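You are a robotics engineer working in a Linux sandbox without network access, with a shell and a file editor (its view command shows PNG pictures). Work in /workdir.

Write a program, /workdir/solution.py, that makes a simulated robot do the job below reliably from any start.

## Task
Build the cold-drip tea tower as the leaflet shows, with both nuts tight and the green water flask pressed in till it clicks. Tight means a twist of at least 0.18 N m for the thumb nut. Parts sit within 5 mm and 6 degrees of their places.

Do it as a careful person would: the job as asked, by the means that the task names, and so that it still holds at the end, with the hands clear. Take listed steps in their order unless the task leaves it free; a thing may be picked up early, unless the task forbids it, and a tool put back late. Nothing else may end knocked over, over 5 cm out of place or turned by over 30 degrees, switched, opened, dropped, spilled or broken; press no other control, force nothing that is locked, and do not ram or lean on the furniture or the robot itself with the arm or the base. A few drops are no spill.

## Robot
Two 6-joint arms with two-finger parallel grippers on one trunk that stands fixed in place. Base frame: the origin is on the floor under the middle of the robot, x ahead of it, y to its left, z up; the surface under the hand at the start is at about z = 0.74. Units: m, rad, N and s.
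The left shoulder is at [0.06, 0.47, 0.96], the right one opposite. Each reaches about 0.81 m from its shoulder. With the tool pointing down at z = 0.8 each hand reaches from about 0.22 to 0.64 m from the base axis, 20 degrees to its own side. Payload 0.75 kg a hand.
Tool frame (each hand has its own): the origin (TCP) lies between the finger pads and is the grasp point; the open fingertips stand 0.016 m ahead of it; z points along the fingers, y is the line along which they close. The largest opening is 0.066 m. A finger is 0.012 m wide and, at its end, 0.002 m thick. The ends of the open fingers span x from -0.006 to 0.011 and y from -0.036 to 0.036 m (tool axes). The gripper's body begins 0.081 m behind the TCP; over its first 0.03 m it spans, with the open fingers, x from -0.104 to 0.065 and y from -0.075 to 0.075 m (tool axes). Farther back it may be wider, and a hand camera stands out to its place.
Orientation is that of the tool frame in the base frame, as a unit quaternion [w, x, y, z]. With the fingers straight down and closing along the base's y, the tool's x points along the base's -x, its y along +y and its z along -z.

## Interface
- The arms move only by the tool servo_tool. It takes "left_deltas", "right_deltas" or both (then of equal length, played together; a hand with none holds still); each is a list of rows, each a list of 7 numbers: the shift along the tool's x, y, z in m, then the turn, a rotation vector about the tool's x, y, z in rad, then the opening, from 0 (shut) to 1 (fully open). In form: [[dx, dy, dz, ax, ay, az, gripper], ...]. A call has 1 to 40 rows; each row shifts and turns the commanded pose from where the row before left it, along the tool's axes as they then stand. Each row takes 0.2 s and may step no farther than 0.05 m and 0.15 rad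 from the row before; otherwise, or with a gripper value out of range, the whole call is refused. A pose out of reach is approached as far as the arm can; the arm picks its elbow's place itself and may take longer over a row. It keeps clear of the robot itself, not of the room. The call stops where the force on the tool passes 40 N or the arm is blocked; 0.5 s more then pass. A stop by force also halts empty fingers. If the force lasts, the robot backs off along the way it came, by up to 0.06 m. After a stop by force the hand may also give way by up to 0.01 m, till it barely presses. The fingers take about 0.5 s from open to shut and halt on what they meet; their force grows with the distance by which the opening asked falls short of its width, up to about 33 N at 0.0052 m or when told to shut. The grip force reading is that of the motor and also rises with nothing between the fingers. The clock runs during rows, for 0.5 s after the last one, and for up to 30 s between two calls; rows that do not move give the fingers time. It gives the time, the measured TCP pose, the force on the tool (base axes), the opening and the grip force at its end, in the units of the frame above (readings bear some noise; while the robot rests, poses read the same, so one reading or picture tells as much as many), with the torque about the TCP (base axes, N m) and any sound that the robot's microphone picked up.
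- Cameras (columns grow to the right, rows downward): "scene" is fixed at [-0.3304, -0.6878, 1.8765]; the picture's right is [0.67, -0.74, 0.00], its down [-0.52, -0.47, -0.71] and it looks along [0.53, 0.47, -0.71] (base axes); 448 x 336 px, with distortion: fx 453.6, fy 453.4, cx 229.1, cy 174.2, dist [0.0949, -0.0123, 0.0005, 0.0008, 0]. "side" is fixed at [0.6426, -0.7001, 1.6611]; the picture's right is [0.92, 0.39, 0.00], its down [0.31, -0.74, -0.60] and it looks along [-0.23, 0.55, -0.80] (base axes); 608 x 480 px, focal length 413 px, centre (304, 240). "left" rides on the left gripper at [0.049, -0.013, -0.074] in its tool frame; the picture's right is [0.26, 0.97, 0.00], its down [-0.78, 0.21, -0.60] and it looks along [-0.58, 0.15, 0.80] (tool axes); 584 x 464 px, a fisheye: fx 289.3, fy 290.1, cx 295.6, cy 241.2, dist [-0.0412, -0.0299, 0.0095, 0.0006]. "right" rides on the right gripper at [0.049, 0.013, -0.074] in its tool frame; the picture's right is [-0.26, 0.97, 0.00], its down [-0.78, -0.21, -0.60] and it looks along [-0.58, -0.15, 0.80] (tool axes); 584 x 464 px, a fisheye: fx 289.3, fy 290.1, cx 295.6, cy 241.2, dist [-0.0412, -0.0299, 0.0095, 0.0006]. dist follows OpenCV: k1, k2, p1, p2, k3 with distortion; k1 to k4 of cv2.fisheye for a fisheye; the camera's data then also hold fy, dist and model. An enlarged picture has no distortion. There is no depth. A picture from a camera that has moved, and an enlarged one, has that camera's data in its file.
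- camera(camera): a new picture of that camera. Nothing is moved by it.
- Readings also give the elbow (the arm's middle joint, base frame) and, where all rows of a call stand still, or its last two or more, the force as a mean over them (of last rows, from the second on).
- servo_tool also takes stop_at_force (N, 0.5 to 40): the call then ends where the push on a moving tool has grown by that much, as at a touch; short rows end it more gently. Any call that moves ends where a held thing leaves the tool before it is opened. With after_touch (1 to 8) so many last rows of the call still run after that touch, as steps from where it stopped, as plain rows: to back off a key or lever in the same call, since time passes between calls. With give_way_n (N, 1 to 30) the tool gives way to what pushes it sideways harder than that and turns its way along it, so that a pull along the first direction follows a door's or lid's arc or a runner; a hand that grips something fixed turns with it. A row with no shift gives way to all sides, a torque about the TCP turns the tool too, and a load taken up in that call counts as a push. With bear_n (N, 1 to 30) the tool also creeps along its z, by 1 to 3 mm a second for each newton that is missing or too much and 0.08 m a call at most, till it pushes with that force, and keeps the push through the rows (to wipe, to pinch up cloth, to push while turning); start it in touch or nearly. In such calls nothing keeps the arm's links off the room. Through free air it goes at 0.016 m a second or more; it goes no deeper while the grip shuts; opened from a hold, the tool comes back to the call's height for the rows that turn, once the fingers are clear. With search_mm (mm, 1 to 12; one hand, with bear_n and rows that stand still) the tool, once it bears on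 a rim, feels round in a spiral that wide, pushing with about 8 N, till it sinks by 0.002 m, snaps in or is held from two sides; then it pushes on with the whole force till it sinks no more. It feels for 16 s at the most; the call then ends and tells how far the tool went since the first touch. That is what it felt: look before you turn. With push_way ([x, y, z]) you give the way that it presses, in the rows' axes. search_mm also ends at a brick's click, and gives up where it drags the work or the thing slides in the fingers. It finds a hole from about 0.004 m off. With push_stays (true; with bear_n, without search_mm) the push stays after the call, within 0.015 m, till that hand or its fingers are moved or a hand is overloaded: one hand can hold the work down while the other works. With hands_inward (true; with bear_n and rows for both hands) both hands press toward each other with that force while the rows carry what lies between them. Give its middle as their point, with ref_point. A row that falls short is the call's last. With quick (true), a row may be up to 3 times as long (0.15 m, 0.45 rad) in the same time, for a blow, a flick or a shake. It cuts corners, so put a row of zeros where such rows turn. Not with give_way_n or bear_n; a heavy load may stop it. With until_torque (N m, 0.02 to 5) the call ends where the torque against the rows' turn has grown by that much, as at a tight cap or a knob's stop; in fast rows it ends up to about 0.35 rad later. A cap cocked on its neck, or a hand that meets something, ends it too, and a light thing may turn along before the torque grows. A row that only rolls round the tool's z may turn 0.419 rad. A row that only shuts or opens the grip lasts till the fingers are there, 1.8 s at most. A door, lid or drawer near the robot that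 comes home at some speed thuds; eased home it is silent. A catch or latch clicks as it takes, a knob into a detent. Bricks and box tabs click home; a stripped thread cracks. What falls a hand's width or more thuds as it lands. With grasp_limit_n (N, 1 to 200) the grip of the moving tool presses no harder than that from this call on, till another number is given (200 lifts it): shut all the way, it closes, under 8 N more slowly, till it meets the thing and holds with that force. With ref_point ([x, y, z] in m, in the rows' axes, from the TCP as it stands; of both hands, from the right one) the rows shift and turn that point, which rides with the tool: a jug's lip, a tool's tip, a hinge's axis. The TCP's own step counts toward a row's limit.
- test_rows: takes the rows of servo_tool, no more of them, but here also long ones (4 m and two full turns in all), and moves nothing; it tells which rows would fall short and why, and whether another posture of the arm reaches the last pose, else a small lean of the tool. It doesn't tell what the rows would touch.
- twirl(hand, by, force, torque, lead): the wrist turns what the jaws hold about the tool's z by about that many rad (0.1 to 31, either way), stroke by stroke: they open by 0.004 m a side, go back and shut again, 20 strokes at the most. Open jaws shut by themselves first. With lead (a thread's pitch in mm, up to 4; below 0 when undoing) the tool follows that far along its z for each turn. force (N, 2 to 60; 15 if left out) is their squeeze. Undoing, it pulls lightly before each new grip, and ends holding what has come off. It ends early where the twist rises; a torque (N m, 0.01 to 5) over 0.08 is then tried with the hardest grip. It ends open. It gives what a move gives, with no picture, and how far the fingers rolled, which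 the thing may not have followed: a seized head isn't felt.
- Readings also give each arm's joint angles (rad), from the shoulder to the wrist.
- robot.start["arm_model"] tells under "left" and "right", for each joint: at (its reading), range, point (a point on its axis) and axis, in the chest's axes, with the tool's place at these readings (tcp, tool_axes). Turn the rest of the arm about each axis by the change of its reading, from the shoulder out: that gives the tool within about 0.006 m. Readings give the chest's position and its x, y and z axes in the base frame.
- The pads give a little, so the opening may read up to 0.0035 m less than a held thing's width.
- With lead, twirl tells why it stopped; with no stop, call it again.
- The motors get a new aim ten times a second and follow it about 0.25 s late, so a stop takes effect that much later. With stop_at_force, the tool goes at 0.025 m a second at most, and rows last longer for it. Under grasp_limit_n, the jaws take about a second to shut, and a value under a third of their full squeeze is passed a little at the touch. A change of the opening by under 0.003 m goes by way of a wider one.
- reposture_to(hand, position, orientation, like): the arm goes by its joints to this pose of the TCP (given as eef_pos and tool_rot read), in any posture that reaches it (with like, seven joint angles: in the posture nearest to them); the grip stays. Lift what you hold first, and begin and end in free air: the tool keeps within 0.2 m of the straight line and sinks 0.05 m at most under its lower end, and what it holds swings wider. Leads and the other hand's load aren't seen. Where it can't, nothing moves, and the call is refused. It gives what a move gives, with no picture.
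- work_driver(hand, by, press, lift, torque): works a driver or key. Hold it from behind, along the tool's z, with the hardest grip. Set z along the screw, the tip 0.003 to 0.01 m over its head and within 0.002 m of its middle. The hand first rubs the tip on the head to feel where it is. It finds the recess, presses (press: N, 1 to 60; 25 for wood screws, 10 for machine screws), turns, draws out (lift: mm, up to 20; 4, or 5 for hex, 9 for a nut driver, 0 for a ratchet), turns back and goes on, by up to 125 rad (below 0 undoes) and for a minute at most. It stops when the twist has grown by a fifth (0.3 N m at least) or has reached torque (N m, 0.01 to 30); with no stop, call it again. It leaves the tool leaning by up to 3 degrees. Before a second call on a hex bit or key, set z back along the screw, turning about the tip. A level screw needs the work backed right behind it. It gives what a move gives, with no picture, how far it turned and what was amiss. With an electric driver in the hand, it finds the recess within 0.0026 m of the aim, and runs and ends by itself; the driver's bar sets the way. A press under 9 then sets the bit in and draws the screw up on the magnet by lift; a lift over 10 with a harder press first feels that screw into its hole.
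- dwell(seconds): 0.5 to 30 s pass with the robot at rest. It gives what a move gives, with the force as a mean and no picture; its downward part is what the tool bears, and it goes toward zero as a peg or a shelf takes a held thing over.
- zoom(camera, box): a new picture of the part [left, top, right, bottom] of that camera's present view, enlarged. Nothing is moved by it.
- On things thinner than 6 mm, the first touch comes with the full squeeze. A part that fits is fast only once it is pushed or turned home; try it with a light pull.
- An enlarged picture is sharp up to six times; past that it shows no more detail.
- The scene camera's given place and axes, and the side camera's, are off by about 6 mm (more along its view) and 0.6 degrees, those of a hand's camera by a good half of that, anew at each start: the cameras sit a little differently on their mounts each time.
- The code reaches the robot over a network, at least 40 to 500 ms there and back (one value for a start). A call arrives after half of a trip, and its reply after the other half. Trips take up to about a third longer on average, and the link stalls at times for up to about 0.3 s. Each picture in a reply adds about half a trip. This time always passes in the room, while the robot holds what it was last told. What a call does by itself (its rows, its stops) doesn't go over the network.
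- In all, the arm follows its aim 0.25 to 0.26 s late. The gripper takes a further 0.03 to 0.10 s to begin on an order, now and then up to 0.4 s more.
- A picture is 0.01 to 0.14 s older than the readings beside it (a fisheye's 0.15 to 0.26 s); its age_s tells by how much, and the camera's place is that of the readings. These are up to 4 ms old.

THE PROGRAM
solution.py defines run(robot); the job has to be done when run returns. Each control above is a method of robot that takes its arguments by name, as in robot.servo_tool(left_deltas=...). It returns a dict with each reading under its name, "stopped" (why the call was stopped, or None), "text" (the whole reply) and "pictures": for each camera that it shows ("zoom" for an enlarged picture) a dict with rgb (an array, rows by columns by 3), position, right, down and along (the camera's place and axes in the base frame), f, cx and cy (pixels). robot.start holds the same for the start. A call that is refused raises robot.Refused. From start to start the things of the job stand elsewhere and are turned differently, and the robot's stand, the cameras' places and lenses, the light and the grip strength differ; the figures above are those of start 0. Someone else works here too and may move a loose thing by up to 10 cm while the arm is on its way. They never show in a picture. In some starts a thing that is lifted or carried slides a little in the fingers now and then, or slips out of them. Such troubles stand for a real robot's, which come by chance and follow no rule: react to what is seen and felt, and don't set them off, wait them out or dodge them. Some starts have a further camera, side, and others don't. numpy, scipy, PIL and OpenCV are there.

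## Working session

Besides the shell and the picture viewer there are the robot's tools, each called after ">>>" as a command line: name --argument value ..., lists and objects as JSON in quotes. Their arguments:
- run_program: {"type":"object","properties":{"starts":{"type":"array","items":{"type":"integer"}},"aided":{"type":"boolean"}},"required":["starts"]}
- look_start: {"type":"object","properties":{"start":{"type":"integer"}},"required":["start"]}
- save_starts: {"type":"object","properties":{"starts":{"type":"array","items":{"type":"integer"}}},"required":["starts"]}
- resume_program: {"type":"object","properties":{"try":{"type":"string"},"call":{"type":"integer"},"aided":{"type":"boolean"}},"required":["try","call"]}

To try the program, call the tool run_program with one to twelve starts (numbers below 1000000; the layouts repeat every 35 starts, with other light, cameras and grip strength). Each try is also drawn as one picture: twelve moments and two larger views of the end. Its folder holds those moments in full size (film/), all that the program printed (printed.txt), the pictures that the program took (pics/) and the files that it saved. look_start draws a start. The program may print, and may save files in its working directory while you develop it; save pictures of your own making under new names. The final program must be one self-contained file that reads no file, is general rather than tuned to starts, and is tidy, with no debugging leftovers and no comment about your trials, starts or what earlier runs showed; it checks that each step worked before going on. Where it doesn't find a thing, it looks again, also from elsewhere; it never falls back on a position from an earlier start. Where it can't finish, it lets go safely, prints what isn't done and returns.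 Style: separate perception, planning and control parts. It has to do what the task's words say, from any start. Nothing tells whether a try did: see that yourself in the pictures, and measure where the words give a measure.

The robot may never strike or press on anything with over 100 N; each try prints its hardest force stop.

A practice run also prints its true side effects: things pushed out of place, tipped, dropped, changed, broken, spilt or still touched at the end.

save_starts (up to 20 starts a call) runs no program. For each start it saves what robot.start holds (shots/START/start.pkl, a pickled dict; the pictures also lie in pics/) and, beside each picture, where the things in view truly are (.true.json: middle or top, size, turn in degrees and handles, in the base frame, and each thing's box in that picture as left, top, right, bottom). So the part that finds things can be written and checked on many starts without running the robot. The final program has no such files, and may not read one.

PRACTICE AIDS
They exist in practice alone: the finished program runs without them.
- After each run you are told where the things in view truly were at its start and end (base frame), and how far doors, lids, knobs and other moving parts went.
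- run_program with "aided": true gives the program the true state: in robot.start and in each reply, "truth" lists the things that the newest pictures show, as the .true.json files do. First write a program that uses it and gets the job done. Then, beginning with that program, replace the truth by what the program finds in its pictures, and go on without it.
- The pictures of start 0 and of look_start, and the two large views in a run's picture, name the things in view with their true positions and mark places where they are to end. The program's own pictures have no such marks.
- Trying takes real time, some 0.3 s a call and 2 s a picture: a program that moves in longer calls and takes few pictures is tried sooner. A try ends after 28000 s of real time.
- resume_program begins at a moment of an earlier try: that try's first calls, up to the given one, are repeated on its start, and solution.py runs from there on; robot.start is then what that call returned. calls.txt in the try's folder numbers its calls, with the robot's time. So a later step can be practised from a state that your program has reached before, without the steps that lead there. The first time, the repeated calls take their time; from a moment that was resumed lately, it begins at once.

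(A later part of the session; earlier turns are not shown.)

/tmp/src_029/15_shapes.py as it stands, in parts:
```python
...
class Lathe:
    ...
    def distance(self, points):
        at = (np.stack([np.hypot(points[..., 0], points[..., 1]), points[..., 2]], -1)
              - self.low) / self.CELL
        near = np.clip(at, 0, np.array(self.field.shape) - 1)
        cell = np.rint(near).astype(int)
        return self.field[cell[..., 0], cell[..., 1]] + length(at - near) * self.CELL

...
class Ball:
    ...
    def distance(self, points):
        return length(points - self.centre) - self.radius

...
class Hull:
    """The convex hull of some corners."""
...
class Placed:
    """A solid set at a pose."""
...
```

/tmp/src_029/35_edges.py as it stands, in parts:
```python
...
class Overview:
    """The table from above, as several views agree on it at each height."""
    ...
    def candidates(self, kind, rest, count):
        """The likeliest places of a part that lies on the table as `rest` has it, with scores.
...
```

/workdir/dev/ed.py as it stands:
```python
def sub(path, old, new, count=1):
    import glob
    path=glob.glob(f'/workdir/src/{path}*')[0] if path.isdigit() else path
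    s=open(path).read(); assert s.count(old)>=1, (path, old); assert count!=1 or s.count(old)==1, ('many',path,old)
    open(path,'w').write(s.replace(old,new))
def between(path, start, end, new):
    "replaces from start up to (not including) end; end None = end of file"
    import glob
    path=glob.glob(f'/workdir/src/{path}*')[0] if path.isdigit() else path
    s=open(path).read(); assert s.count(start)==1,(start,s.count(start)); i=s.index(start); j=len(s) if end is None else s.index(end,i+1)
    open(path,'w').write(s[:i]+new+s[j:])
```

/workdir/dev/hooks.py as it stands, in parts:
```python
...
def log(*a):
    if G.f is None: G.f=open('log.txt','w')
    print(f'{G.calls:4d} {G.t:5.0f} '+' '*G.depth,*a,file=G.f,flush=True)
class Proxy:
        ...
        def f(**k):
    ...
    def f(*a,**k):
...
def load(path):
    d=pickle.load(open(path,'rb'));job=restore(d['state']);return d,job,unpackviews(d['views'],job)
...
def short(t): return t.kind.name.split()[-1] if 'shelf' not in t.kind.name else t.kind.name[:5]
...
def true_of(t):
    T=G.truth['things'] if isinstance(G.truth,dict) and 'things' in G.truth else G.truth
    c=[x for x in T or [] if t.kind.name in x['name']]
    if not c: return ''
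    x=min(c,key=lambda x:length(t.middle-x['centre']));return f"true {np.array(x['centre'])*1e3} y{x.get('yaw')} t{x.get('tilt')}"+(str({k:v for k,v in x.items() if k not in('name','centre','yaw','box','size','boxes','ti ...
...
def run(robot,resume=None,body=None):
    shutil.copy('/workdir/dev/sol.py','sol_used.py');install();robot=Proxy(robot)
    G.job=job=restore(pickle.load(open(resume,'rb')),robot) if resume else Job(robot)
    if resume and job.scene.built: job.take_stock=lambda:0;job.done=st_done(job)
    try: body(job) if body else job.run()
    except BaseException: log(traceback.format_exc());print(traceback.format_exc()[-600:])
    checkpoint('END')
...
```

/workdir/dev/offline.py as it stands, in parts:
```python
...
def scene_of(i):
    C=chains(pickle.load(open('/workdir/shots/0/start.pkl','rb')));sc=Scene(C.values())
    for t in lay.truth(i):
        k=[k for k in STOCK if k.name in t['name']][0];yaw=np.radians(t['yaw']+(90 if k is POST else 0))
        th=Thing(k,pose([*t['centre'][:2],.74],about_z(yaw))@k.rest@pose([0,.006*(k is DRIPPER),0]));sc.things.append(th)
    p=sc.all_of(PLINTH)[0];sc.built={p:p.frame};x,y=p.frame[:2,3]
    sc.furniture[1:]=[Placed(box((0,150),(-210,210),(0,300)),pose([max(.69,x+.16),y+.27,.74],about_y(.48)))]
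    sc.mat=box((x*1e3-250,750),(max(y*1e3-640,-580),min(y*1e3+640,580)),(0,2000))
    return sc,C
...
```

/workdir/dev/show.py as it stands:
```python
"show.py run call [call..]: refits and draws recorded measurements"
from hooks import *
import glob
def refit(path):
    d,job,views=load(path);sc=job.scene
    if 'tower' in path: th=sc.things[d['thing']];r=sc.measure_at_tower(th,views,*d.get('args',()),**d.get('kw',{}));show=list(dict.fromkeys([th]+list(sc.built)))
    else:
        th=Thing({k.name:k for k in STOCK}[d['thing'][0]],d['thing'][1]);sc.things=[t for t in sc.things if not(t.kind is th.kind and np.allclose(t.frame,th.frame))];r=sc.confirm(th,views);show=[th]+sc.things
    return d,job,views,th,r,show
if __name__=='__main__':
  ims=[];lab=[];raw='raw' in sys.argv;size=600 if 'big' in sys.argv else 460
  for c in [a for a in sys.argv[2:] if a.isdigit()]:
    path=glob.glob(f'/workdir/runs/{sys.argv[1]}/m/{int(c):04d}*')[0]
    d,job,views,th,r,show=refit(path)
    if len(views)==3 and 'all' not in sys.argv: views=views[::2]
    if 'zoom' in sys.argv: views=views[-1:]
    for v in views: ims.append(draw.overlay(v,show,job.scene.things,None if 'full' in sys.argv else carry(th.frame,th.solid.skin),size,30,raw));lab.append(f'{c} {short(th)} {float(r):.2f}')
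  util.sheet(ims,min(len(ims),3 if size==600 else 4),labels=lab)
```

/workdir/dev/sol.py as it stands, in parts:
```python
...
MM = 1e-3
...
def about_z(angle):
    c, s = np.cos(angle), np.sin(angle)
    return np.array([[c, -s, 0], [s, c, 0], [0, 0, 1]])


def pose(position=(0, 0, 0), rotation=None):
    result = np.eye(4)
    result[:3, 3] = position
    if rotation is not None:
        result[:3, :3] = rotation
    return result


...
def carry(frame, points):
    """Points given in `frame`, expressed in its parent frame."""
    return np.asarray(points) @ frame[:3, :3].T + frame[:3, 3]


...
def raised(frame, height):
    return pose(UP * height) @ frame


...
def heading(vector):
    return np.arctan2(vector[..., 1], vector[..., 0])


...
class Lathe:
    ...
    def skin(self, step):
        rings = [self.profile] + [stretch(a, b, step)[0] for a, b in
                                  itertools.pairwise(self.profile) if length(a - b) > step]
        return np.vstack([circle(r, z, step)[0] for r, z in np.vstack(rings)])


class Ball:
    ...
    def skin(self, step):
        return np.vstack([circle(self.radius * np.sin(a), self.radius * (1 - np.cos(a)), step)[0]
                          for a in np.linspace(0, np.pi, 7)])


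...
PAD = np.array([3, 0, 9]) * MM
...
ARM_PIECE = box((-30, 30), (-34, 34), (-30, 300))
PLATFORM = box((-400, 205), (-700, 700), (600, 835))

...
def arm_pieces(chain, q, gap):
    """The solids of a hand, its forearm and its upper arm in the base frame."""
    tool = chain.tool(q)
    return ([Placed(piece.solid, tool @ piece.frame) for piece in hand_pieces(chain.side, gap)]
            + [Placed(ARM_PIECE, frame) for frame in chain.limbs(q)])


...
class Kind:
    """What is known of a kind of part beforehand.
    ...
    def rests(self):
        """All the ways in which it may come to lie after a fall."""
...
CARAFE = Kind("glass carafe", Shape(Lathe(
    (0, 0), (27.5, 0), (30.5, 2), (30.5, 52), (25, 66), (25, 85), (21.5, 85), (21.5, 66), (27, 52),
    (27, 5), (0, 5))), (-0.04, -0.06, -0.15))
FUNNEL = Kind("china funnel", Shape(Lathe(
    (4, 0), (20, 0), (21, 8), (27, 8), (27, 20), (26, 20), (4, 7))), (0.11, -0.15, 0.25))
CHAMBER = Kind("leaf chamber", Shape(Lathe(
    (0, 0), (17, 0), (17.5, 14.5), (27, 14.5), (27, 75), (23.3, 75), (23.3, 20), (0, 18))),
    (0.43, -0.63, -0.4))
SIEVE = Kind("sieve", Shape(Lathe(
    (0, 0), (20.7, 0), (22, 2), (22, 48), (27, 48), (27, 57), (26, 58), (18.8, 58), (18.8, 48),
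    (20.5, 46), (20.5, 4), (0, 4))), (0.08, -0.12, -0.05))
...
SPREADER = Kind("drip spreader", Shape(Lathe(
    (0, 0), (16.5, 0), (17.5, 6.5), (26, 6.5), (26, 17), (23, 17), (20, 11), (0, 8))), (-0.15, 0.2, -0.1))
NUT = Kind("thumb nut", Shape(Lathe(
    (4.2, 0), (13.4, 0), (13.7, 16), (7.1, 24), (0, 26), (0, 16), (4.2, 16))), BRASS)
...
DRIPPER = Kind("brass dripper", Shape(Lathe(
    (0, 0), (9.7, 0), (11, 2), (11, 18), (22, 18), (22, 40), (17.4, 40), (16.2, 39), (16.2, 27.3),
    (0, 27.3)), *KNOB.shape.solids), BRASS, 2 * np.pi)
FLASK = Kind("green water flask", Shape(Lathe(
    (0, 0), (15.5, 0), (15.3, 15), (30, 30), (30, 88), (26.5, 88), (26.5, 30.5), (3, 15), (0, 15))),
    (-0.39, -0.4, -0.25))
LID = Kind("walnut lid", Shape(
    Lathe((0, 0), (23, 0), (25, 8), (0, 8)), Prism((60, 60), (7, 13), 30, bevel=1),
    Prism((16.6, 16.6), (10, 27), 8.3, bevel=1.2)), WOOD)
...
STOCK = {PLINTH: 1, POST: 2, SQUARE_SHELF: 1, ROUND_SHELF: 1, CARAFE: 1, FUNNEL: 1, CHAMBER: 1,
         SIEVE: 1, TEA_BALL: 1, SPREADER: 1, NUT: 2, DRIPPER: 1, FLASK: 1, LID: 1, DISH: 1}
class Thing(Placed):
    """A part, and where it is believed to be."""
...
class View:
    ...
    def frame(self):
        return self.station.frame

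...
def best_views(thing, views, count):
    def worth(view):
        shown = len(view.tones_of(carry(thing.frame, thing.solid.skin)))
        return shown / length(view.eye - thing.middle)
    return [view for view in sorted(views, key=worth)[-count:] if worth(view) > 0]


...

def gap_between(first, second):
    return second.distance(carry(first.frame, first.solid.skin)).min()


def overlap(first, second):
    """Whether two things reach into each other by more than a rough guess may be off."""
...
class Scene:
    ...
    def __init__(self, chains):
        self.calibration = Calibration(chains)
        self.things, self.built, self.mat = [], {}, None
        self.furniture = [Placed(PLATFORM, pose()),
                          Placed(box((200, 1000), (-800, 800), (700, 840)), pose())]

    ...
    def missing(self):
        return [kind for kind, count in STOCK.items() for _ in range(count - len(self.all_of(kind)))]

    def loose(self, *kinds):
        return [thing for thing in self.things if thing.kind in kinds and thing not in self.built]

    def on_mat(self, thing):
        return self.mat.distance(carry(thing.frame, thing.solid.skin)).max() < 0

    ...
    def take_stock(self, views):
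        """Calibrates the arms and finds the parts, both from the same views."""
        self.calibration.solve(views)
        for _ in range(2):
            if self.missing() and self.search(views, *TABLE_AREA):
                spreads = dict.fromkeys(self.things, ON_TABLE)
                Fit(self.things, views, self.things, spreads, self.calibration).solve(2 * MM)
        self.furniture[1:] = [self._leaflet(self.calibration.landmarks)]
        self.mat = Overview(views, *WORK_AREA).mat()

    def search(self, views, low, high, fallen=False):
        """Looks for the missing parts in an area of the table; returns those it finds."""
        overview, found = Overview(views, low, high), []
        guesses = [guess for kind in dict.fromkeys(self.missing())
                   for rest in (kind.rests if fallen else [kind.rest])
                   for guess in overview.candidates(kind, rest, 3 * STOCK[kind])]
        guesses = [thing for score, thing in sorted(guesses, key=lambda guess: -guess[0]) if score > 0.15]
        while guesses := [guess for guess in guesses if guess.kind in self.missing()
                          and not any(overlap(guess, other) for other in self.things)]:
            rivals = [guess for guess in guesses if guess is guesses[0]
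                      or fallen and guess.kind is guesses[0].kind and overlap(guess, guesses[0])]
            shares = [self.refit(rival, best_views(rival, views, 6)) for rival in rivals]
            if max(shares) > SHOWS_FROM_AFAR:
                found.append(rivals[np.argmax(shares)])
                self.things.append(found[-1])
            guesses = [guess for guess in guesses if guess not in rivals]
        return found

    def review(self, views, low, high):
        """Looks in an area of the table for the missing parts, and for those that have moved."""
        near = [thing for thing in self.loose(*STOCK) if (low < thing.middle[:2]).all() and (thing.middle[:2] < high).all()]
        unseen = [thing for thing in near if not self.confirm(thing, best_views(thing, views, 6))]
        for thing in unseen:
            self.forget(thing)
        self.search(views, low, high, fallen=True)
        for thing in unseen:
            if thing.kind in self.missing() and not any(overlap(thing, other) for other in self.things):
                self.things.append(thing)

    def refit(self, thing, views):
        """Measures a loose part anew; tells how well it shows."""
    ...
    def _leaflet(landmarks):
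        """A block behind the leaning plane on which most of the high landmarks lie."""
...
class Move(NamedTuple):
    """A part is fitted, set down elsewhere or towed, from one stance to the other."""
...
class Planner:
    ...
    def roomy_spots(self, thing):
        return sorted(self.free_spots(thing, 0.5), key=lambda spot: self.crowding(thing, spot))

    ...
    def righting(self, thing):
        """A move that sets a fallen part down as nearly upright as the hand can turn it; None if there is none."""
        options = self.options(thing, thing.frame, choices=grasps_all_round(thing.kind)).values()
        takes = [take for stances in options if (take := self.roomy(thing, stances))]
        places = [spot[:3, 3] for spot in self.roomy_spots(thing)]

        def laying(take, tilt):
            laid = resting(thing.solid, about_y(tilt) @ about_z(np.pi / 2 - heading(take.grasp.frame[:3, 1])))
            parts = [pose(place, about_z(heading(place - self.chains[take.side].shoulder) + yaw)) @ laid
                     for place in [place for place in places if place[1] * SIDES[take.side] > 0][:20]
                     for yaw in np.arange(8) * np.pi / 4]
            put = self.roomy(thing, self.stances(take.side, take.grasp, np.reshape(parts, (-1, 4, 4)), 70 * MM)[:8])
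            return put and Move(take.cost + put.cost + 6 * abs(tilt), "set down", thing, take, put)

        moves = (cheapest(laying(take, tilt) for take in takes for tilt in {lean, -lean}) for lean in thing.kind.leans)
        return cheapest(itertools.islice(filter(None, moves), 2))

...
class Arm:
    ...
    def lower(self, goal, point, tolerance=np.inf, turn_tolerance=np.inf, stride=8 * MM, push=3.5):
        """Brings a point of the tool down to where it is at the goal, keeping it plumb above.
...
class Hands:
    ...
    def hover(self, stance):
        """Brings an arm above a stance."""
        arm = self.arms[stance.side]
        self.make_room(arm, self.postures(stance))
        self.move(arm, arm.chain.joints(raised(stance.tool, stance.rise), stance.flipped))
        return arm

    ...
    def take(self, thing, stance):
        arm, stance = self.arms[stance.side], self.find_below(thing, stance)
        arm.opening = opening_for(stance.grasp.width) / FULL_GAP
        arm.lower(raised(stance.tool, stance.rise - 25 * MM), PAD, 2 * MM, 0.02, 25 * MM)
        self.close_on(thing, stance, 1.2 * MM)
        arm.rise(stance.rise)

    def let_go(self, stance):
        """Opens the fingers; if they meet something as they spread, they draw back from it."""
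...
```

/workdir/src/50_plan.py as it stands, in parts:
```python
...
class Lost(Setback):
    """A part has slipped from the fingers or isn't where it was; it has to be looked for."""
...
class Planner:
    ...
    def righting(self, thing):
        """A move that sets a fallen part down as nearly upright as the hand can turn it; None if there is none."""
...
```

View /tmp/a.png

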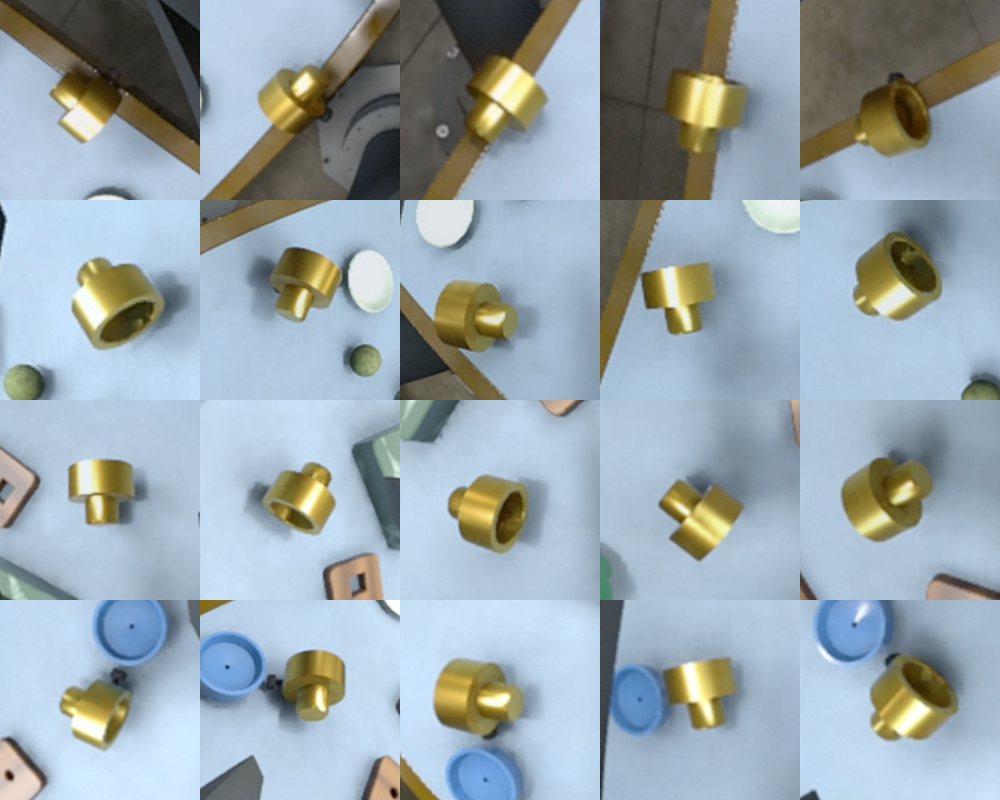

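```bash
cd /workdir; cat > dev/research.py <<'E'
"replays a search: RUN CALL KINDWORD"
from hooks import *
import glob
def go(run,call,word):
    d,job,V=load(f'runs/{run}/m/{int(call):04d}_search.pkl');sc=job.scene
    T=d['truth'];T=T['things'] if isinstance(T,dict) else T
    print(run,[(x['centre'],x['yaw'],x['tilt']) for x in T if word in x['name']])
    k=[k for k in STOCK if word in k.name][0];ov=Overview(V,*d['args'])
    for r in k.rests:
        for s,t in ov.candidates(k,r,1):
            m=t.middle;sh=sc.refit(t,best_views(t,V,6));print(f'  rest {np.degrees(np.arccos(r[2,2])):.0f} score {s:.2f} share {sh:.2f}',m*1e3,t.middle*1e3,f'{np.degrees(np.arccos(t.frame[2,2]*.99999)):.0f}')
if __name__=='__main__':
    for a in sys.argv[1:]: go(*a.split(','))
E
./q dev/research.py 030_start3,254,dripper 030_start4,265,dripper 030_start9,228,dripper 030_start7,128,dripper 030_start1,200,nut 030_start2,166,nut; grep -n "def support" -B2 -A16 src/35_edges.py | cut -d- -f2-; grep -n "def tint_likeness" -A10 src/*.py | cut -d- -f3-; sed -n 253,286p src/35_edges.py
```

```text
030_start3 [([0.274, -0.261, 0.758], 175.0, 90)]
  rest 0 score 0.10 share 0.20 [ 289.6 -264.8  760. ] [ 289.  -265.1  760. ] 0
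  rest 56 score 0.16 share 0.28 [ 279.1 -261.8  759.3] [ 279.2 -261.6  759.2] 53
  rest 90 score 0.13 share 0.54 [ 282.1 -267.8  762. ] [ 282.2 -268.8  760.6] 89
  rest 180 score 0.10 share 0.32 [ 364.6 -464.3  760. ] [ 363.4 -464.8  761.3] 179
030_start4 [([0.381, -0.264, 0.768], -147.0, 90)]
  rest 0 score 0.07 share 0.21 [ 381.1 -266.2  760. ] [ 380.8 -266.2  760. ] 0
  rest 56 score 0.14 share 0.22 [ 379.6 -255.7  759.3] [ 379.2 -256.5  758.8] 51
  rest 90 score 0.09 share 0.21 [ 372.1 -257.2  762. ] [ 372.9 -258.8  761.2] 91
  rest 180 score 0.08 share 0.25 [ 538.6 -450.7  760. ] [ 539.8 -450.5  760.4] 177
030_start9 [([0.334, -0.265, 0.759], -143.0, 90)]
  rest 0 score 0.09 share 0.26 [ 333.5 -250.1  760. ] [ 334.  -250.5  760. ] 0
  rest 56 score 0.15 share 0.26 [ 332.  -256.1  759.3] [ 332.3 -256.1  758.2] 53
  rest 90 score 0.13 share 0.55 [ 339.5 -259.1  762. ] [ 339.6 -258.2  760.8] 90
  rest 180 score 0.09 share 0.23 [ 339.5 -245.6  760. ] [ 339.9 -245.8  760.2] 179
030_start7 [([0.335, -0.316, 0.759], 127.0, 90)]
  rest 0 score 0.09 share 0.27 [ 332.1 -305.9  760. ] [ 332.3 -306.3  760. ] 0
  rest 56 score 0.17 share 0.24 [ 329.1 -305.9  759.3] [ 329.8 -306.2  759.8] 55
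  rest 90 score 0.16 share 0.62 [ 326.1 -311.9  762. ] [ 325.5 -311.8  761.4] 90
  rest 180 score 0.10 share 0.25 [ 330.6 -307.4  760. ] [ 331.  -307.3  760.2] 178
030_start1 [([0.499, -0.492, 0.753], 17.0, 0), ([0.452, 0.433, 0.753], -95.0, 90), ([0.3, 0.467, 0.753], -91.0, 90)]
  rest 0 score 0.21 share 0.39 [449.9 435.1 753. ] [449.9 435.3 753. ] 0
  rest 90 score 0.25 share 0.41 [449.9 433.6 753.7] [450.4 433.5 753.6] 90
  rest 130 score 0.21 share 0.39 [449.9 438.1 752.5] [450.3 437.2 751.2] 130
  rest 180 score 0.12 share 0.40 [449.9 435.1 753. ] [450.2 435.5 751.2] 176
030_start2 [([0.439, -0.459, 0.753], -54.0, 0), ([0.312, 0.473, 0.753], -89.0, 90), ([0.299, 0.046, 0.753], 132.0, 0)]
  rest 0 score 0.18 share 0.38 [306.3 470.9 753. ] [306.8 470.9 753. ] 0
  rest 90 score 0.23 share 0.64 [309.3 472.4 753.7] [309.6 471.7 751.7] 92
  rest 130 score 0.22 share 0.37 [307.8 473.9 752.5] [306.9 473.4 751.6] 133
  rest 180 score 0.12 share 0.43 [309.3 470.9 753. ] [308.7 471.6 753.8] 179
        return places, rates, offsets[rows, best], spread, here[rows, best]

59:    def support(self):
        """For each edge point, how well the picture bears it out: 0 to 1."""
        _, _, miss, spread, contrast = self.match(0.6 * MM)
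        odds = (contrast / (2.3 * self.view.grain)) ** 4
        return odds / (1 + odds) * np.exp(-0.5 * (miss / spread) ** 2)

    def darkness(self):
        """How much darker than the picture at large it is just inside the edge points."""
        inside = carry(self.thing.frame, 0.7 * self.points + 0.3 * self.points.mean(0))
        return self.view.usual_tone[0] - self.view.tones_of(inside)[:, 0]


def outlines_of(things, views, screens):
    found = [Outline(thing, view, pieces + list(screens))
             for view, pieces in ((view, view.station.robot_pieces()) for view in views) for thing in things
             if view.shows(view.project(carry(thing.frame, thing.solid.skin))).any()]
    return [outline for outline in found if len(outline.points) >= 6]


78:def support_of(thing, outlines):
    """The share of a thing's edges that the pictures bear out.

    It is reckoned for the edges across each of the thing's axes, and the least one counts.
    """
    outlines = [outline for outline in outlines if outline.thing is thing]
    if sum(len(outline.points) for outline in outlines) < 20:
        return 0.0
    across = 1.001 - np.vstack([outline.tangents for outline in outlines]) ** 2
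    return (np.concatenate([outline.support() for outline in outlines]) @ across / across.sum(0)).min()


class Fit:
    """Moves things and cameras, each within its spread, till edges and pictures agree.

    `spreads` gives for each thing and station that may move six standard deviations: of the
    shift of its middle and of its turn, in base axes. If the things are `stacked`, they all
-
        return self

118:    def support(self, thing):
        return support_of(thing, self.outlines)

    def _step(self, tolerance):
        information, pull = self.prior.copy(), -self.prior @ self.moved
        for outline in self.outlines:
            thing, view = outline.thing, outline.view
            places, rates, miss, spread, contrast = outline.match(tolerance)
            rows = np.zeros((len(miss), len(pull)))
            by_camera = -np.c_[rates, np.cross(places - view.eye, rates)]
            if mover := self.movers.get(thing):
                rows[:, self.slots[mover]] = np.c_[rates, np.cross(places - mover.middle, rates)]
            if view.station in self.slots:
                rows[:, self.slots[view.station]] = by_camera
            elif self.calibration:
                rows[:, self.arms] = by_camera @ self.calibration.jacobian(view.station)
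            weighted = rows.T * (clearness(contrast) / (1 + (miss / spread) ** 2) ** 2 / spread ** 2 / 2)
src/35_edges.py:282:def tint_likeness(kind, tint):
    spread = np.r_[0.04 + 0.25 * np.abs(kind.tint[:2]) + 0.05 * length(kind.tint[:2]), 0.35]
    return np.exp((tint - np.float32(kind.tint)) ** 2 @ np.float32(-0.5 / spread ** 2))


        columns = np.mgrid[low[0]:high[0]:11j, low[1]:high[1]:9j, high[2]:0:-MM]
        columns = columns.reshape(3, 99, -1).transpose(1, 2, 0)
        depth = body.distance(columns)
        solid = depth.min(1) < -0.7 * MM
        return columns[solid, (depth[solid] < 0).argmax(1)]

    def _levels(self, points):
        return np.rint(points[:, 2] / self.LAYER).astype(int)

    def _cells(self, guesses, yaws, point):
        """Flat indices of the cells on which each guess puts a point of the part."""
        turned, width = complex(*point[:2]) * np.exp(1j * yaws) / self.CELL, self.blocks[1] * self.COARSE
        shifts = (np.rint(turned.real) * width + np.rint(turned.imag)).astype(int)
        return guesses[:, 0] * width + guesses[:, 1] + shifts[guesses[:, 2]]

    def _tint_score(self, guesses, yaws, points, likeness):
        return sum(likeness[level].take(self._cells(guesses, yaws, point), mode="clip")
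                   for point, level in zip(points, self._levels(points))) / len(points)

    def _edge_score(self, guesses, yaws, body):
        points, tangents = body.edges(np.array([1e-3, 0, 5]), max(body.solid.reach / 14, 3 * MM))
        flat = np.abs(tangents[:, 2]) < 0.5
        total = 0
        for point, tangent, level in zip(points[flat], tangents[flat], self._levels(points[flat])):
            edges = np.float32(self.layer(level)[0].take(self._cells(guesses, yaws, point), 0, mode="clip"))
            total -= (edges.view(np.complex64)[:, 0] * np.exp(-2j * (heading(tangent) + yaws))[guesses[:, 2]]).real
        return self.STEP * total / flat.sum()


def tint_likeness(kind, tint):
    spread = np.r_[0.04 + 0.25 * np.abs(kind.tint[:2]) + 0.05 * length(kind.tint[:2]), 0.35]
    return np.exp((tint - np.float32(kind.tint)) ** 2 @ np.float32(-0.5 / spread ** 2))
```

```bash
cd /workdir; cat > /tmp/t.py <<'E'
from hooks import *
d,job,V=load('runs/030_start1/m/0200_search.pkl');sc=job.scene;ov=Overview(V,*d['args'])
s,t=ov.candidates(NUT,NUT.rests[1],1)[0];F=t.frame;m=t.middle;ims=[]
for a in range(0,360,30):
    t.frame=pose(m,about_z(np.radians(a)))@pose(-m)@F
    sh=sc.refit(t,best_views(t,V,6));sh2=sc.refit(t,best_views(t,V,6));print(a,round(sh,2),round(sh2,2),np.degrees(heading(t.frame[:3,2])).round())
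E
./q /tmp/t.py
```

```text
0 0.41 0.4 -94.0
30 0.33 0.35 -51.0
60 0.32 0.35 -32.0
90 0.33 0.34 -6.0
120 0.29 0.31 32.0
150 0.34 0.35 59.0
180 0.36 0.37 87.0
210 0.28 0.32 116.0
240 0.39 0.47 168.0
270 0.6 0.6 175.0
300 0.34 0.33 -151.0
330 0.34 0.35 -128.0
```

```bash
cd /workdir; grep -n "class Hull" -A28 src/15_shapes.py | cut -d- -f2-; grep -n "^def circle" -A8 src/15_shapes.py | cut -d- -f2-; cat > /tmp/e.py <<'E'
from ed import *
between('40','    def search(self','    def review(','''    def search(self, views, low, high, fallen=False):
        """Looks for the missing parts in an area of the table; returns those it finds."""
        overview, found = Overview(views, low, high), []
        scores = {guess: score for kind in dict.fromkeys(self.missing())
                  for rest in (kind.rests if fallen else [kind.rest])
                  for score, guess in overview.candidates(kind, rest, 3 * STOCK[kind])
                  if score > (0.1 if fallen else 0.15)}
        guesses = sorted(scores, key=scores.get, reverse=True)
        while guesses := [guess for guess in guesses if guess.kind in self.missing()
                          and not any(overlap(guess, other) for other in self.things)]:
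            rivals = [guess for guess in guesses if guess is guesses[0]
                      or fallen and guess.kind is guesses[0].kind and overlap(guess, guesses[0])]
            rivals += [swivelled(rival, k * np.pi / 4) for rival in rivals for k in range(1, 8)
                       if rival.kind is NUT and abs(rival.frame[2, 2]) < 0.9]
            shares = [self.refit(rival, best_views(rival, views, 6)) for rival in rivals]
            if max(shares) > (SHOWS_FROM_AFAR if scores[guesses[0]] > 0.15 else SHOWS):
                found.append(rivals[np.argmax(shares)])
                self.things.append(found[-1])
            guesses = [guess for guess in guesses if guess not in rivals]
        return found

''')
sub('40','''def gap_between(''','''def swivelled(thing, angle):
    """A thing like this one, turned on the spot."""
    return Thing(thing.kind, pose(thing.middle, about_z(angle)) @ pose(-thing.middle) @ thing.frame)


def gap_between(''')
sub('40','''        self.furniture = [Placed(PLATFORM, pose()),
''','''        self.furniture = [Placed(PLATFORM, pose()), *(Placed(SHOULDER, pose(chain.shoulder)) for chain in chains),
''')
sub('40',"self.furniture[1:] = [self._leaflet(self.calibration.landmarks)]","self.furniture[-1] = self._leaflet(self.calibration.landmarks)")
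sub('20','''PLATFORM = ''','''SHOULDER = Hull([about_z(k * np.pi / 5) @ (105, 0, z) for k in range(10) for z in (-150, 60)])
PLATFORM = ''')
sub('50','''        places = [spot[:3, 3] for spot in self.roomy_spots(thing)]
''','''        places = [spot[:3, 3] * [1, 1, 0] + UP * TABLE_Z for spot in self.roomy_spots(thing)
                  if self.scene.on_mat(Thing(thing.kind, spot), 45 * MM)]
''')
sub('50','''            return put and Move(take.cost + put.cost + 6 * abs(tilt), "set down", thing, take, put)''',
'''            return put and Move(take.cost + put.cost + 6 * abs(tilt) + laid[2, 3] / (4 * MM), "set down", thing, take, put)''')
sub('40','''    def on_mat(self, thing):
        return self.mat.distance(carry(thing.frame, thing.solid.skin)).max() < 0''','''    def on_mat(self, thing, margin=0.0):
        return self.mat.distance(carry(thing.frame, thing.solid.skin)).max() < -margin''')
sub('50',"spot[:3, 3] * [1, 1, 0] + UP * TABLE_Z for","spot[:3, 3] for")
sub('/workdir/dev/offline.py','sc.furniture[1:]','sc.furniture[-1:]')
E
./q /tmp/e.py; time ./p dev/offline.py 0 1 2 3 4 5 6 7 8 9 10 11 12 13 14 15 16 17 18 19 | cut -c1-330
```

```text
160:class Hull:
    """The convex hull of some corners."""

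    def __init__(self, corners):
        self.corners = np.array(corners, float) * MM
        hull = ConvexHull(self.corners)
        self.faces = self.corners[hull.simplices]
        planes = np.unique(hull.equations.round(9), axis=0)
        self.normals, self.offsets = planes[:, :3], planes[:, 3]
        self.middle = (self.corners.min(0) + self.corners.max(0)) / 2
        self.reach = length(self.corners - self.middle).max()

    def distance(self, points):
        return (points @ self.normals.T + self.offsets).max(-1)

    def hides(self, points, eye, margin):
        """For which points the line to the eye comes within `margin` of the hull."""
        outside = points @ self.normals.T + self.offsets - margin
        rate = (eye - points) @ self.normals.T + 1e-12
        crossing = -outside / rate
        return (np.where(rate < 0, crossing, 0).max(1, initial=0)
                < np.where(rate > 0, crossing, 1).min(1, initial=1))

    def skin(self, step):
        points = [self.corners]
        for a, b, c in self.faces:
            count = int(3 * max(length(b - a), length(c - a)) / step) + 1
            u, v = np.triu_indices(count + 1)
            points.append(a + np.outer(u, b - a) / count + np.outer(count - v, c - a) / count)
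5:def circle(radius, height, step, centre=(0, 0)):
    """Points and tangents round a level circle."""
    angle = np.linspace(0, 2 * np.pi, max(12, int(2 * np.pi * radius / step)), endpoint=False)
    c, s, zero = np.cos(angle), np.sin(angle), np.zeros(len(angle))
    return np.c_[centre[0] + radius * c, centre[1] + radius * s, zero + height], np.c_[-s, c, zero]


def stretch(start, end, step):
    """Points and tangents along a straight line."""
0 8s shel:[t helf r 0.8 t35>0.8 t35[ 69 -32]][r 1.4 t40>0.3 t40]
1 7s shel:[r 1.4 t50>0.9 t50]
2 28s post:[s post l 0.8 t0>0.6 t0[33 -5]][r 0.9 t10>0.6 t100F] post:[s post l 1.1 t20>0.9 t20[45 16]][r 1.1 t20>0.4 t-70] cara:[l 0.5 t80F>2.5 t80] funn:[s nnel l 0.3 t0>0.4 t0[32 -1]][r 0.8 t50>0.8 t50]
3 29s post:[s post l 1.5 t-10>1.7 t-10[58  3]][r 1.4 t40>0.2 t-50] cara:[l 0.8 t80F>2.5 t80] funn:[s nnel l 0.4 t0>0.3 t0[31  4]][r 0.9 t50>0.8 t50]
4 79s post:[s nnel l 0.5 t10>0.5 t10[47 48]][s post l 0.8 t10>0.7 t10[39 14]][r 0.9 t20>0.3 t-70] post:[s post l 1.3 t30>1.0 t30[40 11]][r 0.9 t20>0.5 t-70] cara:[s rafe l 0.2 t20>0.2 t20[36 -4]][r 0.2 t-60>0.8 t-60] funn:[s nnel l 0.3 t0>0.3 t0[36  4]][r 0.9 t50>0.8 t50] cham:[s mber l 0.2 t10>0.1 t10[36  4]][r 0.4 t-60>0.5 t-6
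5 23s post:[s post l 0.7 t0>0.8 t0[49  8]][r 1.0 t20>0.2 t-70] funn:[l 0.9 t60F>1.9 t60] shel:[s helf r 0.7 t10>0.6 t10[30  3]][l 1.2 t55>0.4 t55]
6 33s post:[s post r 1.4 t-40>1.2 t-40[ 34 -26]][r 0.6 t-10>0.5 t80F] post:[s post l 1.0 t20>0.9 t20[41 10]][r 0.9 t20>0.4 t-70] cara:[s rafe l 0.4 t30>0.2 t30[37 -4]][r 0.3 t-60>0.6 t-60] funn:[s nnel l 0.5 t10>0.4 t10[36  0]][r 0.8 t50>0.7 t50] shel:[t helf r 0.7 t35>0.7 t35[ 70 -24]][r 1.4 t50>0.4 t50] cham:[s mber l 0.1 t10>
7 31s post:[s post l 0.8 t10>0.7 t10[30 11]][r 0.7 t10>0.4 t-80] post:[s post l 1.1 t20>0.9 t20[41  9]][r 0.9 t20>0.3 t-70] cara:[s rafe l 0.2 t20>0.2 t20[32 -1]][r 0.2 t-60>0.6 t-60] funn:[s nnel l 0.3 t0>0.4 t0[31  0]][r 0.3 t0>1.1 t0] cham:[l 0.4 t70F>2.5 t70]
8 8s shel:[r 2.0 t50>0.6 t50]
9 9s
10 12s post:[s post l 0.5 t0>0.6 t0[29 18]][l 0.5 t0>0.6 t90F]
11 8s shel:[t helf r 0.9 t45>0.9 t45[ 52 -26]][r 0.9 t-40>0.5 t-40]
12 7s
13 11s shel:[t helf r 0.5 t35>0.5 t35[ 56 -32]][r 1.1 t40>0.3 t40]
14 25s post:[l 1.4 t-20>1.4 t70] shel:[s helf r 1.1 t40>1.6 t40[43 20]][l 1.2 t55>0.6 t55] spre:[s ader r 0.5 t20>0.6 t20[37  8]][l 0.7 t50>0.5 t50] shel:[s helf r 0.8 t10>0.6 t10[ 45 -15]][l 1.6 t50>1.1 t50] drip:[s pper r 0.1 t-40>0.4 t-40[35  4]][l 0.5 t50>0.8 t50] lid:[s  lid r 0.2 t10>0.3 t10[36  4]][l 0.6 t60F>0.4 t60]
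15 36s EARLY[s  nut r 2.2 t47>0.8 t47F[ 29 -49]] post:[s post l 1.0 t20>0.9 t20[40  7]][r 0.9 t20>0.2 t-70] cara:[l 0.4 t80F>2.5 t80] funn:[s nnel l 0.3 t0>0.5 t0[32 -1]][r 0.8 t50>0.8 t50]
16 18s shel:[s helf r 0.9 t30>1.3 t30[29 15]][l 1.2 t50F>0.3 t50] shel:[r 2.2 t40>0.2 t40]
17 18s drip:[s pper l 0.3 t0>0.1 t0[32  1]][l 0.6 t60F>0.7 t60]
18 38s EARLY[s ball r 1.1 t40>0.7 t40[ 43 -49]] shel:[t helf r 0.3 t-45>0.3 t-45[ 50 -15]][r 1.2 t55F>0.4 t55]
19 27s post:[s post l 0.9 t10>0.7 t10[30 11]][r 0.7 t10>0.4 t-80] cara:[l 1.0 t80>2.5 t80] funn:[s nnel l 0.4 t-10>0.4 t-10[31  4]][r 0.9 t50>0.8 t50]
real	7m36.236s
user	7m35.815s
sys	0m0.139s
```

```bash
cd /workdir; sed -i 's/ + 6 \* abs(tilt) + laid/ + laid/' src/50_plan.py; cat > dev/topple.py <<'E'
"practice: lays a part down or turns it over on purpose, then lets the program deal with it"
from hooks import *
def tilt(f): return np.degrees(np.arccos(np.clip(f[2,2],-1,1)))
def upset(job,kind,leans,high):
    real,rest=Kind.leans,S.resting;kind.rests
    th=job.scene.loose(kind)[0];Kind.leans=np.radians(leans);S.resting=lambda *a:raised(rest(*a),high*MM)
    try: m=job.planner.righting(th)
    finally: Kind.leans=real;S.resting=rest
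    if not m: log('NO UPSET');return
    job.move=m;job.hands.take(th,m.take);a=job.hands.hover(m.put);a.lower(m.put.tool,PAD,stride=20*MM);job.hands.let_go(m.put)
    log('UPSET',short(th));raise Lost(th,'was upset on purpose')
UPS={FUNNEL:([135,130],35),SPREADER:([135,130],35),LID:([110,105],2),DRIPPER:([145,140,135],35),CHAMBER:([90],2),SIEVE:([84],2),CARAFE:([90],2),FLASK:([90],2),NUT:([90],2)}
def body(job):
    for i in range(99):
        try: os.mkdir(f'/tmp/slot{i}');break
        except FileExistsError: pass
    K=list(UPS);todo={K[i%3],K[4+i%5],*[DRIPPER]*(i%2)};old=job.do;n=[0]
    def do(step):
        if step.kind in todo and len(job.scene.loose(step.kind))==1: todo.remove(step.kind);upset(job,step.kind,*UPS[step.kind])
        for th in job.scene.loose(step.kind):
            if th.kind in UPS and step is n[0]: log('STATE',short(th),th.middle*1e3,round(tilt(th.frame)),true_of(th))
        old(step)
    def do2(step):
        try: do(step)
        finally: n[0]=step
    job.do=do2;job.run()
E
rm -rf /tmp/slot*; ./p -c "import topple"; for r in 112 122; do ./lg 029_start$r | grep -vE "nudge|travel|repos|gap" | grep -B26 "doesn't go in" | cut -c1-190 | sed 's/change \[[^]]*\]//' | tail -14; done
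```

```text
 596 939 measure chamber 0.83  off seat [1.5 -0.9 20.2 -10.6 -14.8 0] true [529 -154 935] y-49.0 t1
 596 939 lower l miss [-1.5 0.9 -0.7 10.6 14.8 -0] F [-0.2 2.6 11.5]
 600 943 measure chamber 0.83  off seat [1.4 -1 20.2 -8.7 -15.1 0] true [529 -155 935] y-49.0 t1
 600 943 lower l miss [-1.4 1 -0.7 8.7 15.1 -0] F [-0 2.3 12.2]
 604 947 measure chamber 0.82  off seat [1.4 -1 20.2 -8.7 -15.1 0] true [529 -155 935] y-49.0 t1
 604 947 lower l miss [-1.4 1 -0.7 8.7 15.1 -0] F [-0 2.4 11.9]
 604 947 lower l miss [-1.4 1 -7.7 8.7 15.1 -0] F [-0 2.4 11.9]
 608 951 measure chamber 0.83  off seat [1.4 -1 20.1 -8 -15.1 0] true [529 -155 935] y-49.0 t1
 610 957 lower l miss [-3 2.6 -7.4 -2.3 6.7 -4.5] F [-3.3 5.2 15.1]
 614 958 measure chamber 0.66  off seat [4.4 -4 18.9 -21 -3.6 -0] true [532 -155 934] y-48.0 t1
 622 967 measure chamber 0.70  off seat [-1.2 -0.6 17.9 14.6 26.9 -0] true [527 -152 933] y-48.0 t3
 624 973 lower l miss [1.2 1.8 -0.2 9.1 12.8 6.6] F [5.3 -3.1 3.9]
 628 974 measure chamber 0.86  off seat [0.5 0.2 19 14 -0.8 -0] true [528 -154 934] y-48.0 t1
 628 974 SETBACK make the leaf chamber doesn't go in
 220 276 measure post 0.80  off seat [0.3 0.1 29.1 6 -9.1 2.3] true [530 67 912] y-90.0 t1
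 224 281 lower l miss [0.2 0.4 -0.4 -6.5 8.5 -3.4] F [-4 4.9 3.7]
 225 282 lower l miss [-0.7 0.6 -30.4 -7.4 13.1 -3.2] F [-3.5 4.8 4.3]
 229 283 measure post 0.71  off seat [-0.4 0.1 22.6 9.4 1 0.3] true [531 66 906] y-90.0 t0
 231 287 lower l miss [-2.4 0.1 -30.5 -11 5 -0.8] F [-4.1 3.5 6.9]
 235 288 measure post 0.73  off seat [-0.4 0.2 22.7 11.1 20.5 1.1] true [533 66 906] y-90.0 t1
 237 292 lower l miss [-0.2 0.1 -30.6 -6.3 -5.9 2] F [-3.1 5 7.2]
 241 293 measure post 0.73  off seat [-0.5 0.2 22.7 8.4 15.6 -1.8] true [533 66 906] y-91.0 t1
 242 296 lower l miss [-0.9 -0.3 -30.5 -3.2 2.9 -4.1] F [-3.1 4.2 6.9]
 246 296 measure post 0.73  off seat [-0.5 0.3 22.5 3.5 12.1 3.4] true [532 67 905] y-90.0 t1
 253 302 measure post 0.80  off seat [-1.3 -0.5 32.2 -9.6 16 8.5] true [532 68 916] y-90.0 t1
 259 309 lower l miss [-0.3 0.4 1.5 6.9 4.6 -4] F [2.8 -3.9 -3.7]
 263 310 measure post 0.79  off seat [0.1 -0.1 27.7 -7.4 -5.1 4] true [530 69 911] y-90.0 t1
 263 310 SETBACK make the post doesn't go in
```

```bash
cd /workdir; ./lg 029_start112 505 600 | grep -vE "travel|repos|gap" | sed 's/change \[[^]]*\]//' | cut -c1-150 | awk '/STEP leaf/{p=1} p' | grep -v "^ *5[0-9]* *[0-9]* *nudge r" | head -70
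```

```text
(no output)
```

```bash
cd /workdir; ./q dev/show.py 029_start112 604 full; ./lg 029_start112 628 760 | grep -E "plan|measure" | sed 's/change \[[^]]*\]//' | cut -c1-170 | head -12
```

```text
 628 974 measure chamber 0.86  off seat [0.5 0.2 19 14 -0.8 -0] true [528 -154 934] y-48.0 t1
 646 1004 plan fit chamber l c0.5 t80 at [516 334 803] q[-0.3 0.8 2.3 -0 -1.3 0.1] > l c2.2 t80 at [519 -148 940] q[-0.8 1.1 0.8 1.3 -0.4 -1.2]
 664 1042 measure chamber 0.84  off seat [0 -2.3 37.4 -20.3 20.3 -0] true [529 -157 951] y-52.0 t1
 670 1049 measure chamber 0.85  off seat [1.6 -4.4 34.9 -13.8 -17.4 0] true [529 -155 950] y-52.0 t1
 678 1058 measure chamber 0.86  off seat [0.4 0.3 20.3 14.3 6.5 0] true [530 -152 935] y-52.0 t1
 688 1070 measure chamber 0.86  off seat [0.4 0 0.3 -0.7 11.2 -0] true [531 -152 915] y-53.0 t1
 697 1081 measure chamber 0.89  off seat [1.2 0.1 0.3 -7.3 -0.9 0] true [531 -151 915] y-53.0 t0
 697 1081 plan fit sieve r c0.6 t30 at [362 137 807] q[1.1 1 0.8 0 0.7 0] > r c0.5 t30 at [523 -150 972] q[0.7 0.4 1.3 -0.3 0.9 0.8]
 714 1120 measure sieve 0.80  off seat [-2.1 -3.1 69.6 -3.5 0.1 -0] true [529 -154 1002] y-48.0 t0
 722 1129 measure sieve 0.84  off seat [-0.1 0.6 53.1 -8.1 5.6 0] true [531 -150 986] y-49.0 t0
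 740 1150 measure sieve 0.87  off seat [0.2 0.2 0.4 -5.4 6.3 0] true [533 -150 933] y-48.0 t0
 748 1160 measure sieve 0.86  off seat [-0.6 -0.2 0.3 -6.5 -4.6 0] true [530 -150 933] y-49.0 t0
```

View /tmp/a.png

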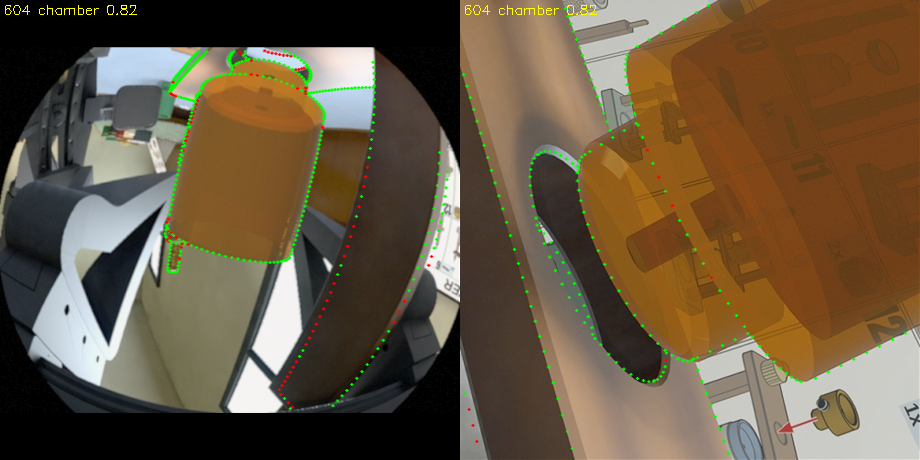

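```bash
cd /workdir; ./lg 029_start112 440 560 | grep -vE "travel|repos|gap" | sed 's/change \[[^]]*\]//' | cut -c1-150 | awk '/STEP leaf/{p=1} p' | grep -E "plan|measure|lower" | head -24; cat > /tmp/t.py <<'E'
from hooks import *
d,job,V=load('runs/029_start112/m/0604_tower_chamber.pkl');a=job.hands.arms['left']
for k,p in enumerate(arm_pieces(*a.state)):
    s=carry(p.frame,p.solid.skin(.003));print(k,[(short(t),round(t.distance(s).min()*1e3,1)) for t in job.scene.built if t.distance(s).min()<.02])
E
./q /tmp/t.py
```

```text
0 [('post', np.float64(-2.1))]
1 []
2 [('post', np.float64(-2.4))]
3 []
4 [('post', np.float64(2.2))]
5 [('post', np.float64(3.6))]
6 []
7 []
8 []
9 []
```

```bash
cd /workdir; ./lg 029_start112 400 596 | grep -vE "travel|repos|gap" | sed 's/change \[[^]]*\]//' | cut -c1-150 | awk '/plan.*chamber/{p=1} p' | head -44
```

```text
 426 735 plan fit chamber l c0.4 t70 at [514 335 804] q[-0.3 0.6 2.3 -0 -1.1 0] > l c2.3 t70 at [522 -141 942] q[-0.8 1 0.7 -1.1 0.3 1.2]
 430 746 confirm chamber True 0.81 [0.5 0.7 -0.1 -0.1 0.2 0] [522 333.4 777.6]
 431 748  nudge l [-2 2.4 -24.3] went [-5.7 3.2 -23.6] F [-1.5 -0.3 2.1] 1.7
 432 749  nudge l [3.7 -0.7 0] went [1.1 0.1 -2.4] F [-2.6 0.2 2] 1.3
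 433 750  nudge l [2.6 -0.8 0] went [3.5 0.6 -0.7] F [-1.5 1 1.3] 0.9
 433 750 lower l miss [-1.2 -1.1 2.5 1.4 -2.5 0.4] F [-1.2 1.4 1.3]
 434 751  nudge l [-0.9 -1.4 -12] went [-1.6 -2.3 -11] F [-1.8 0.2 2.7] 2.2
 435 753  nudge l [0.8 0.9 -12] went [0.9 -0.3 -12] F [-2.1 0.2 2.1] 1.4
 436 754  nudge l [-0.1 1.2 -6.6] went [0.6 1.7 -6.4] F [-1.4 -0.7 2] 1.6
 436 754 lower l miss [-0.9 -0.3 -0.2 1.4 -12.1 4.1] F [-1.5 -0.3 2]
 438 757  nudge l [0 0 3] went [-0.2 -0.6 0] F [1.4 0.5 -3.2] -2.7
 439 758  nudge l [0 0 57] went [1.3 -1 57.4] F [2.2 1.1 -4.1] -3.7
 448 779 measure chamber 0.80  off seat [1.3 7.7 36.9 3.8 5.1 0] true [532 -142 951] y-50.0 t0
 449 784  nudge l [4.9 -6.1 0] went [2.9 -5.4 0.3] F [-3.8 -0.2 0] 0.1
 450 785  nudge l [2 -0.7 -8] went [1.8 -1.6 -7.4] F [-3.5 -0.6 0.9] 1.0
 451 786  nudge l [0.2 0.9 -8] went [1.2 -0.4 -6.1] F [4.4 0.7 6.2] 6.2
 451 786 lower l miss [0.3 1.6 -4.2 6.9 13.4 -2.2] F [3.4 -2.8 6.2]
 455 787 measure chamber 0.84  off seat [1.7 -0.9 23.1 -12.5 -14.1 -0] true [531 -150 937] y-50.0 t1
 455 787 lower l miss [-1.7 0.9 -3.6 12.5 14.1 0] F [3.6 -2.6 6.2]
 459 791 measure chamber 0.83  off seat [2 -0.6 23 -10.1 -13.2 -0] true [531 -150 937] y-50.0 t1
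 459 791 lower l miss [-2 0.6 -3.5 10.1 13.2 0] F [3.1 -2.3 5.7]
 463 795 measure chamber 0.84  off seat [2.2 -0.4 23 -11.1 -13.2 0] true [531 -150 937] y-50.0 t1
 464 799  nudge l [-1.7 -1.4 0] [11.1 13.2 -0] went [-2.6 -1.6 -0.1] F [-5.3 -0.4 5.4] 5.4
 465 800  nudge l [0.8 0.3 -3.4] went [4 -0.6 0.9] F [-1.3 1.1 10.9] 10.9
 465 800 lower l miss [-1.5 2.9 -4.2 14.5 13.7 2.7] F [-0.1 1.7 10.9]
 465 800 lower l miss [-1.5 2.9 -11.2 14.5 13.7 0] F [-0.1 1.7 10.9]
 469 802 measure chamber 0.83  off seat [2.9 -1.6 23.2 -12 -14 -0] true [533 -152 937] y-50.0 t1
 470 806  nudge l [0 0 3] went [-0.9 0.4 -0.2] F [-4.9 -0.1 7.4] 7.4
 471 807  nudge l [0 0 10.2] went [-0.6 -1.7 -1.2] F [-6.9 0.7 1.2] 1.2
 472 808  nudge l [0 0 11.4] went [0 -1.2 7.9] F [-6.4 0.2 -0.2] -0.1
 476 809 measure chamber 0.81  off seat [-0.8 1.8 28.2 26.8 30.3 -0] true [530 -151 943] y-49.0 t3
 477 814  nudge l [1.9 -0.6 -8] [-26.8 -30.3 0] went [2.1 -0.4 -10.4] F [6.8 2.3 2.9] 2.9
 477 814 lower l miss [-0.3 0.1 1.7 -7.1 9.5 -0.7] F [6.2 -3.6 2.9]
 481 815 measure chamber 0.83  off seat [1.7 -0.4 21.7 5.5 -5.9 0] true [530 -153 936] y-49.0 t1
 482 819  nudge l [-1.4 -1 -2.2] went [-2.1 -1.7 0.9] F [6 1 4.6] 4.6
 482 819 lower l miss [1 -0.1 -3.1 -0.2 14.2 2.1] F [4.7 -3.8 4.6]
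 486 820 measure chamber 0.86  off seat [0.7 -0.6 22.2 -0.5 -11.5 0] true [529 -153 936] y-49.0 t1
 487 824  nudge l [-0.9 -0.1 -2.5] went [-2.1 -1.6 0.8] F [5.1 1.1 4.6] 4.6
 487 824 lower l miss [1.9 0 -10.5 2 14.7 1.6] F [4.2 -3.1 4.6]
 491 825 measure chamber 0.86  off seat [-0.1 -0.4 22 -3.4 -8.8 -0] true [528 -152 936] y-49.0 t1
 492 829  nudge l [-0.9 0.7 -0] went [-2.8 -0.5 0.3] F [6 1 2.5] 2.5
 493 831  nudge l [2.5 0.8 0] went [1.8 0.5 -0.2] F [-1.5 0.1 5.8] 5.8
 493 831 lower l miss [0.7 -0.3 -9.6 1.7 5.2 2.9] F [-0.9 1.2 5.8]
 497 832 measure chamber 0.86  off seat [0.4 -0.4 22.1 -3 -7.5 0] true [529 -152 936] y-49.0 t1
```

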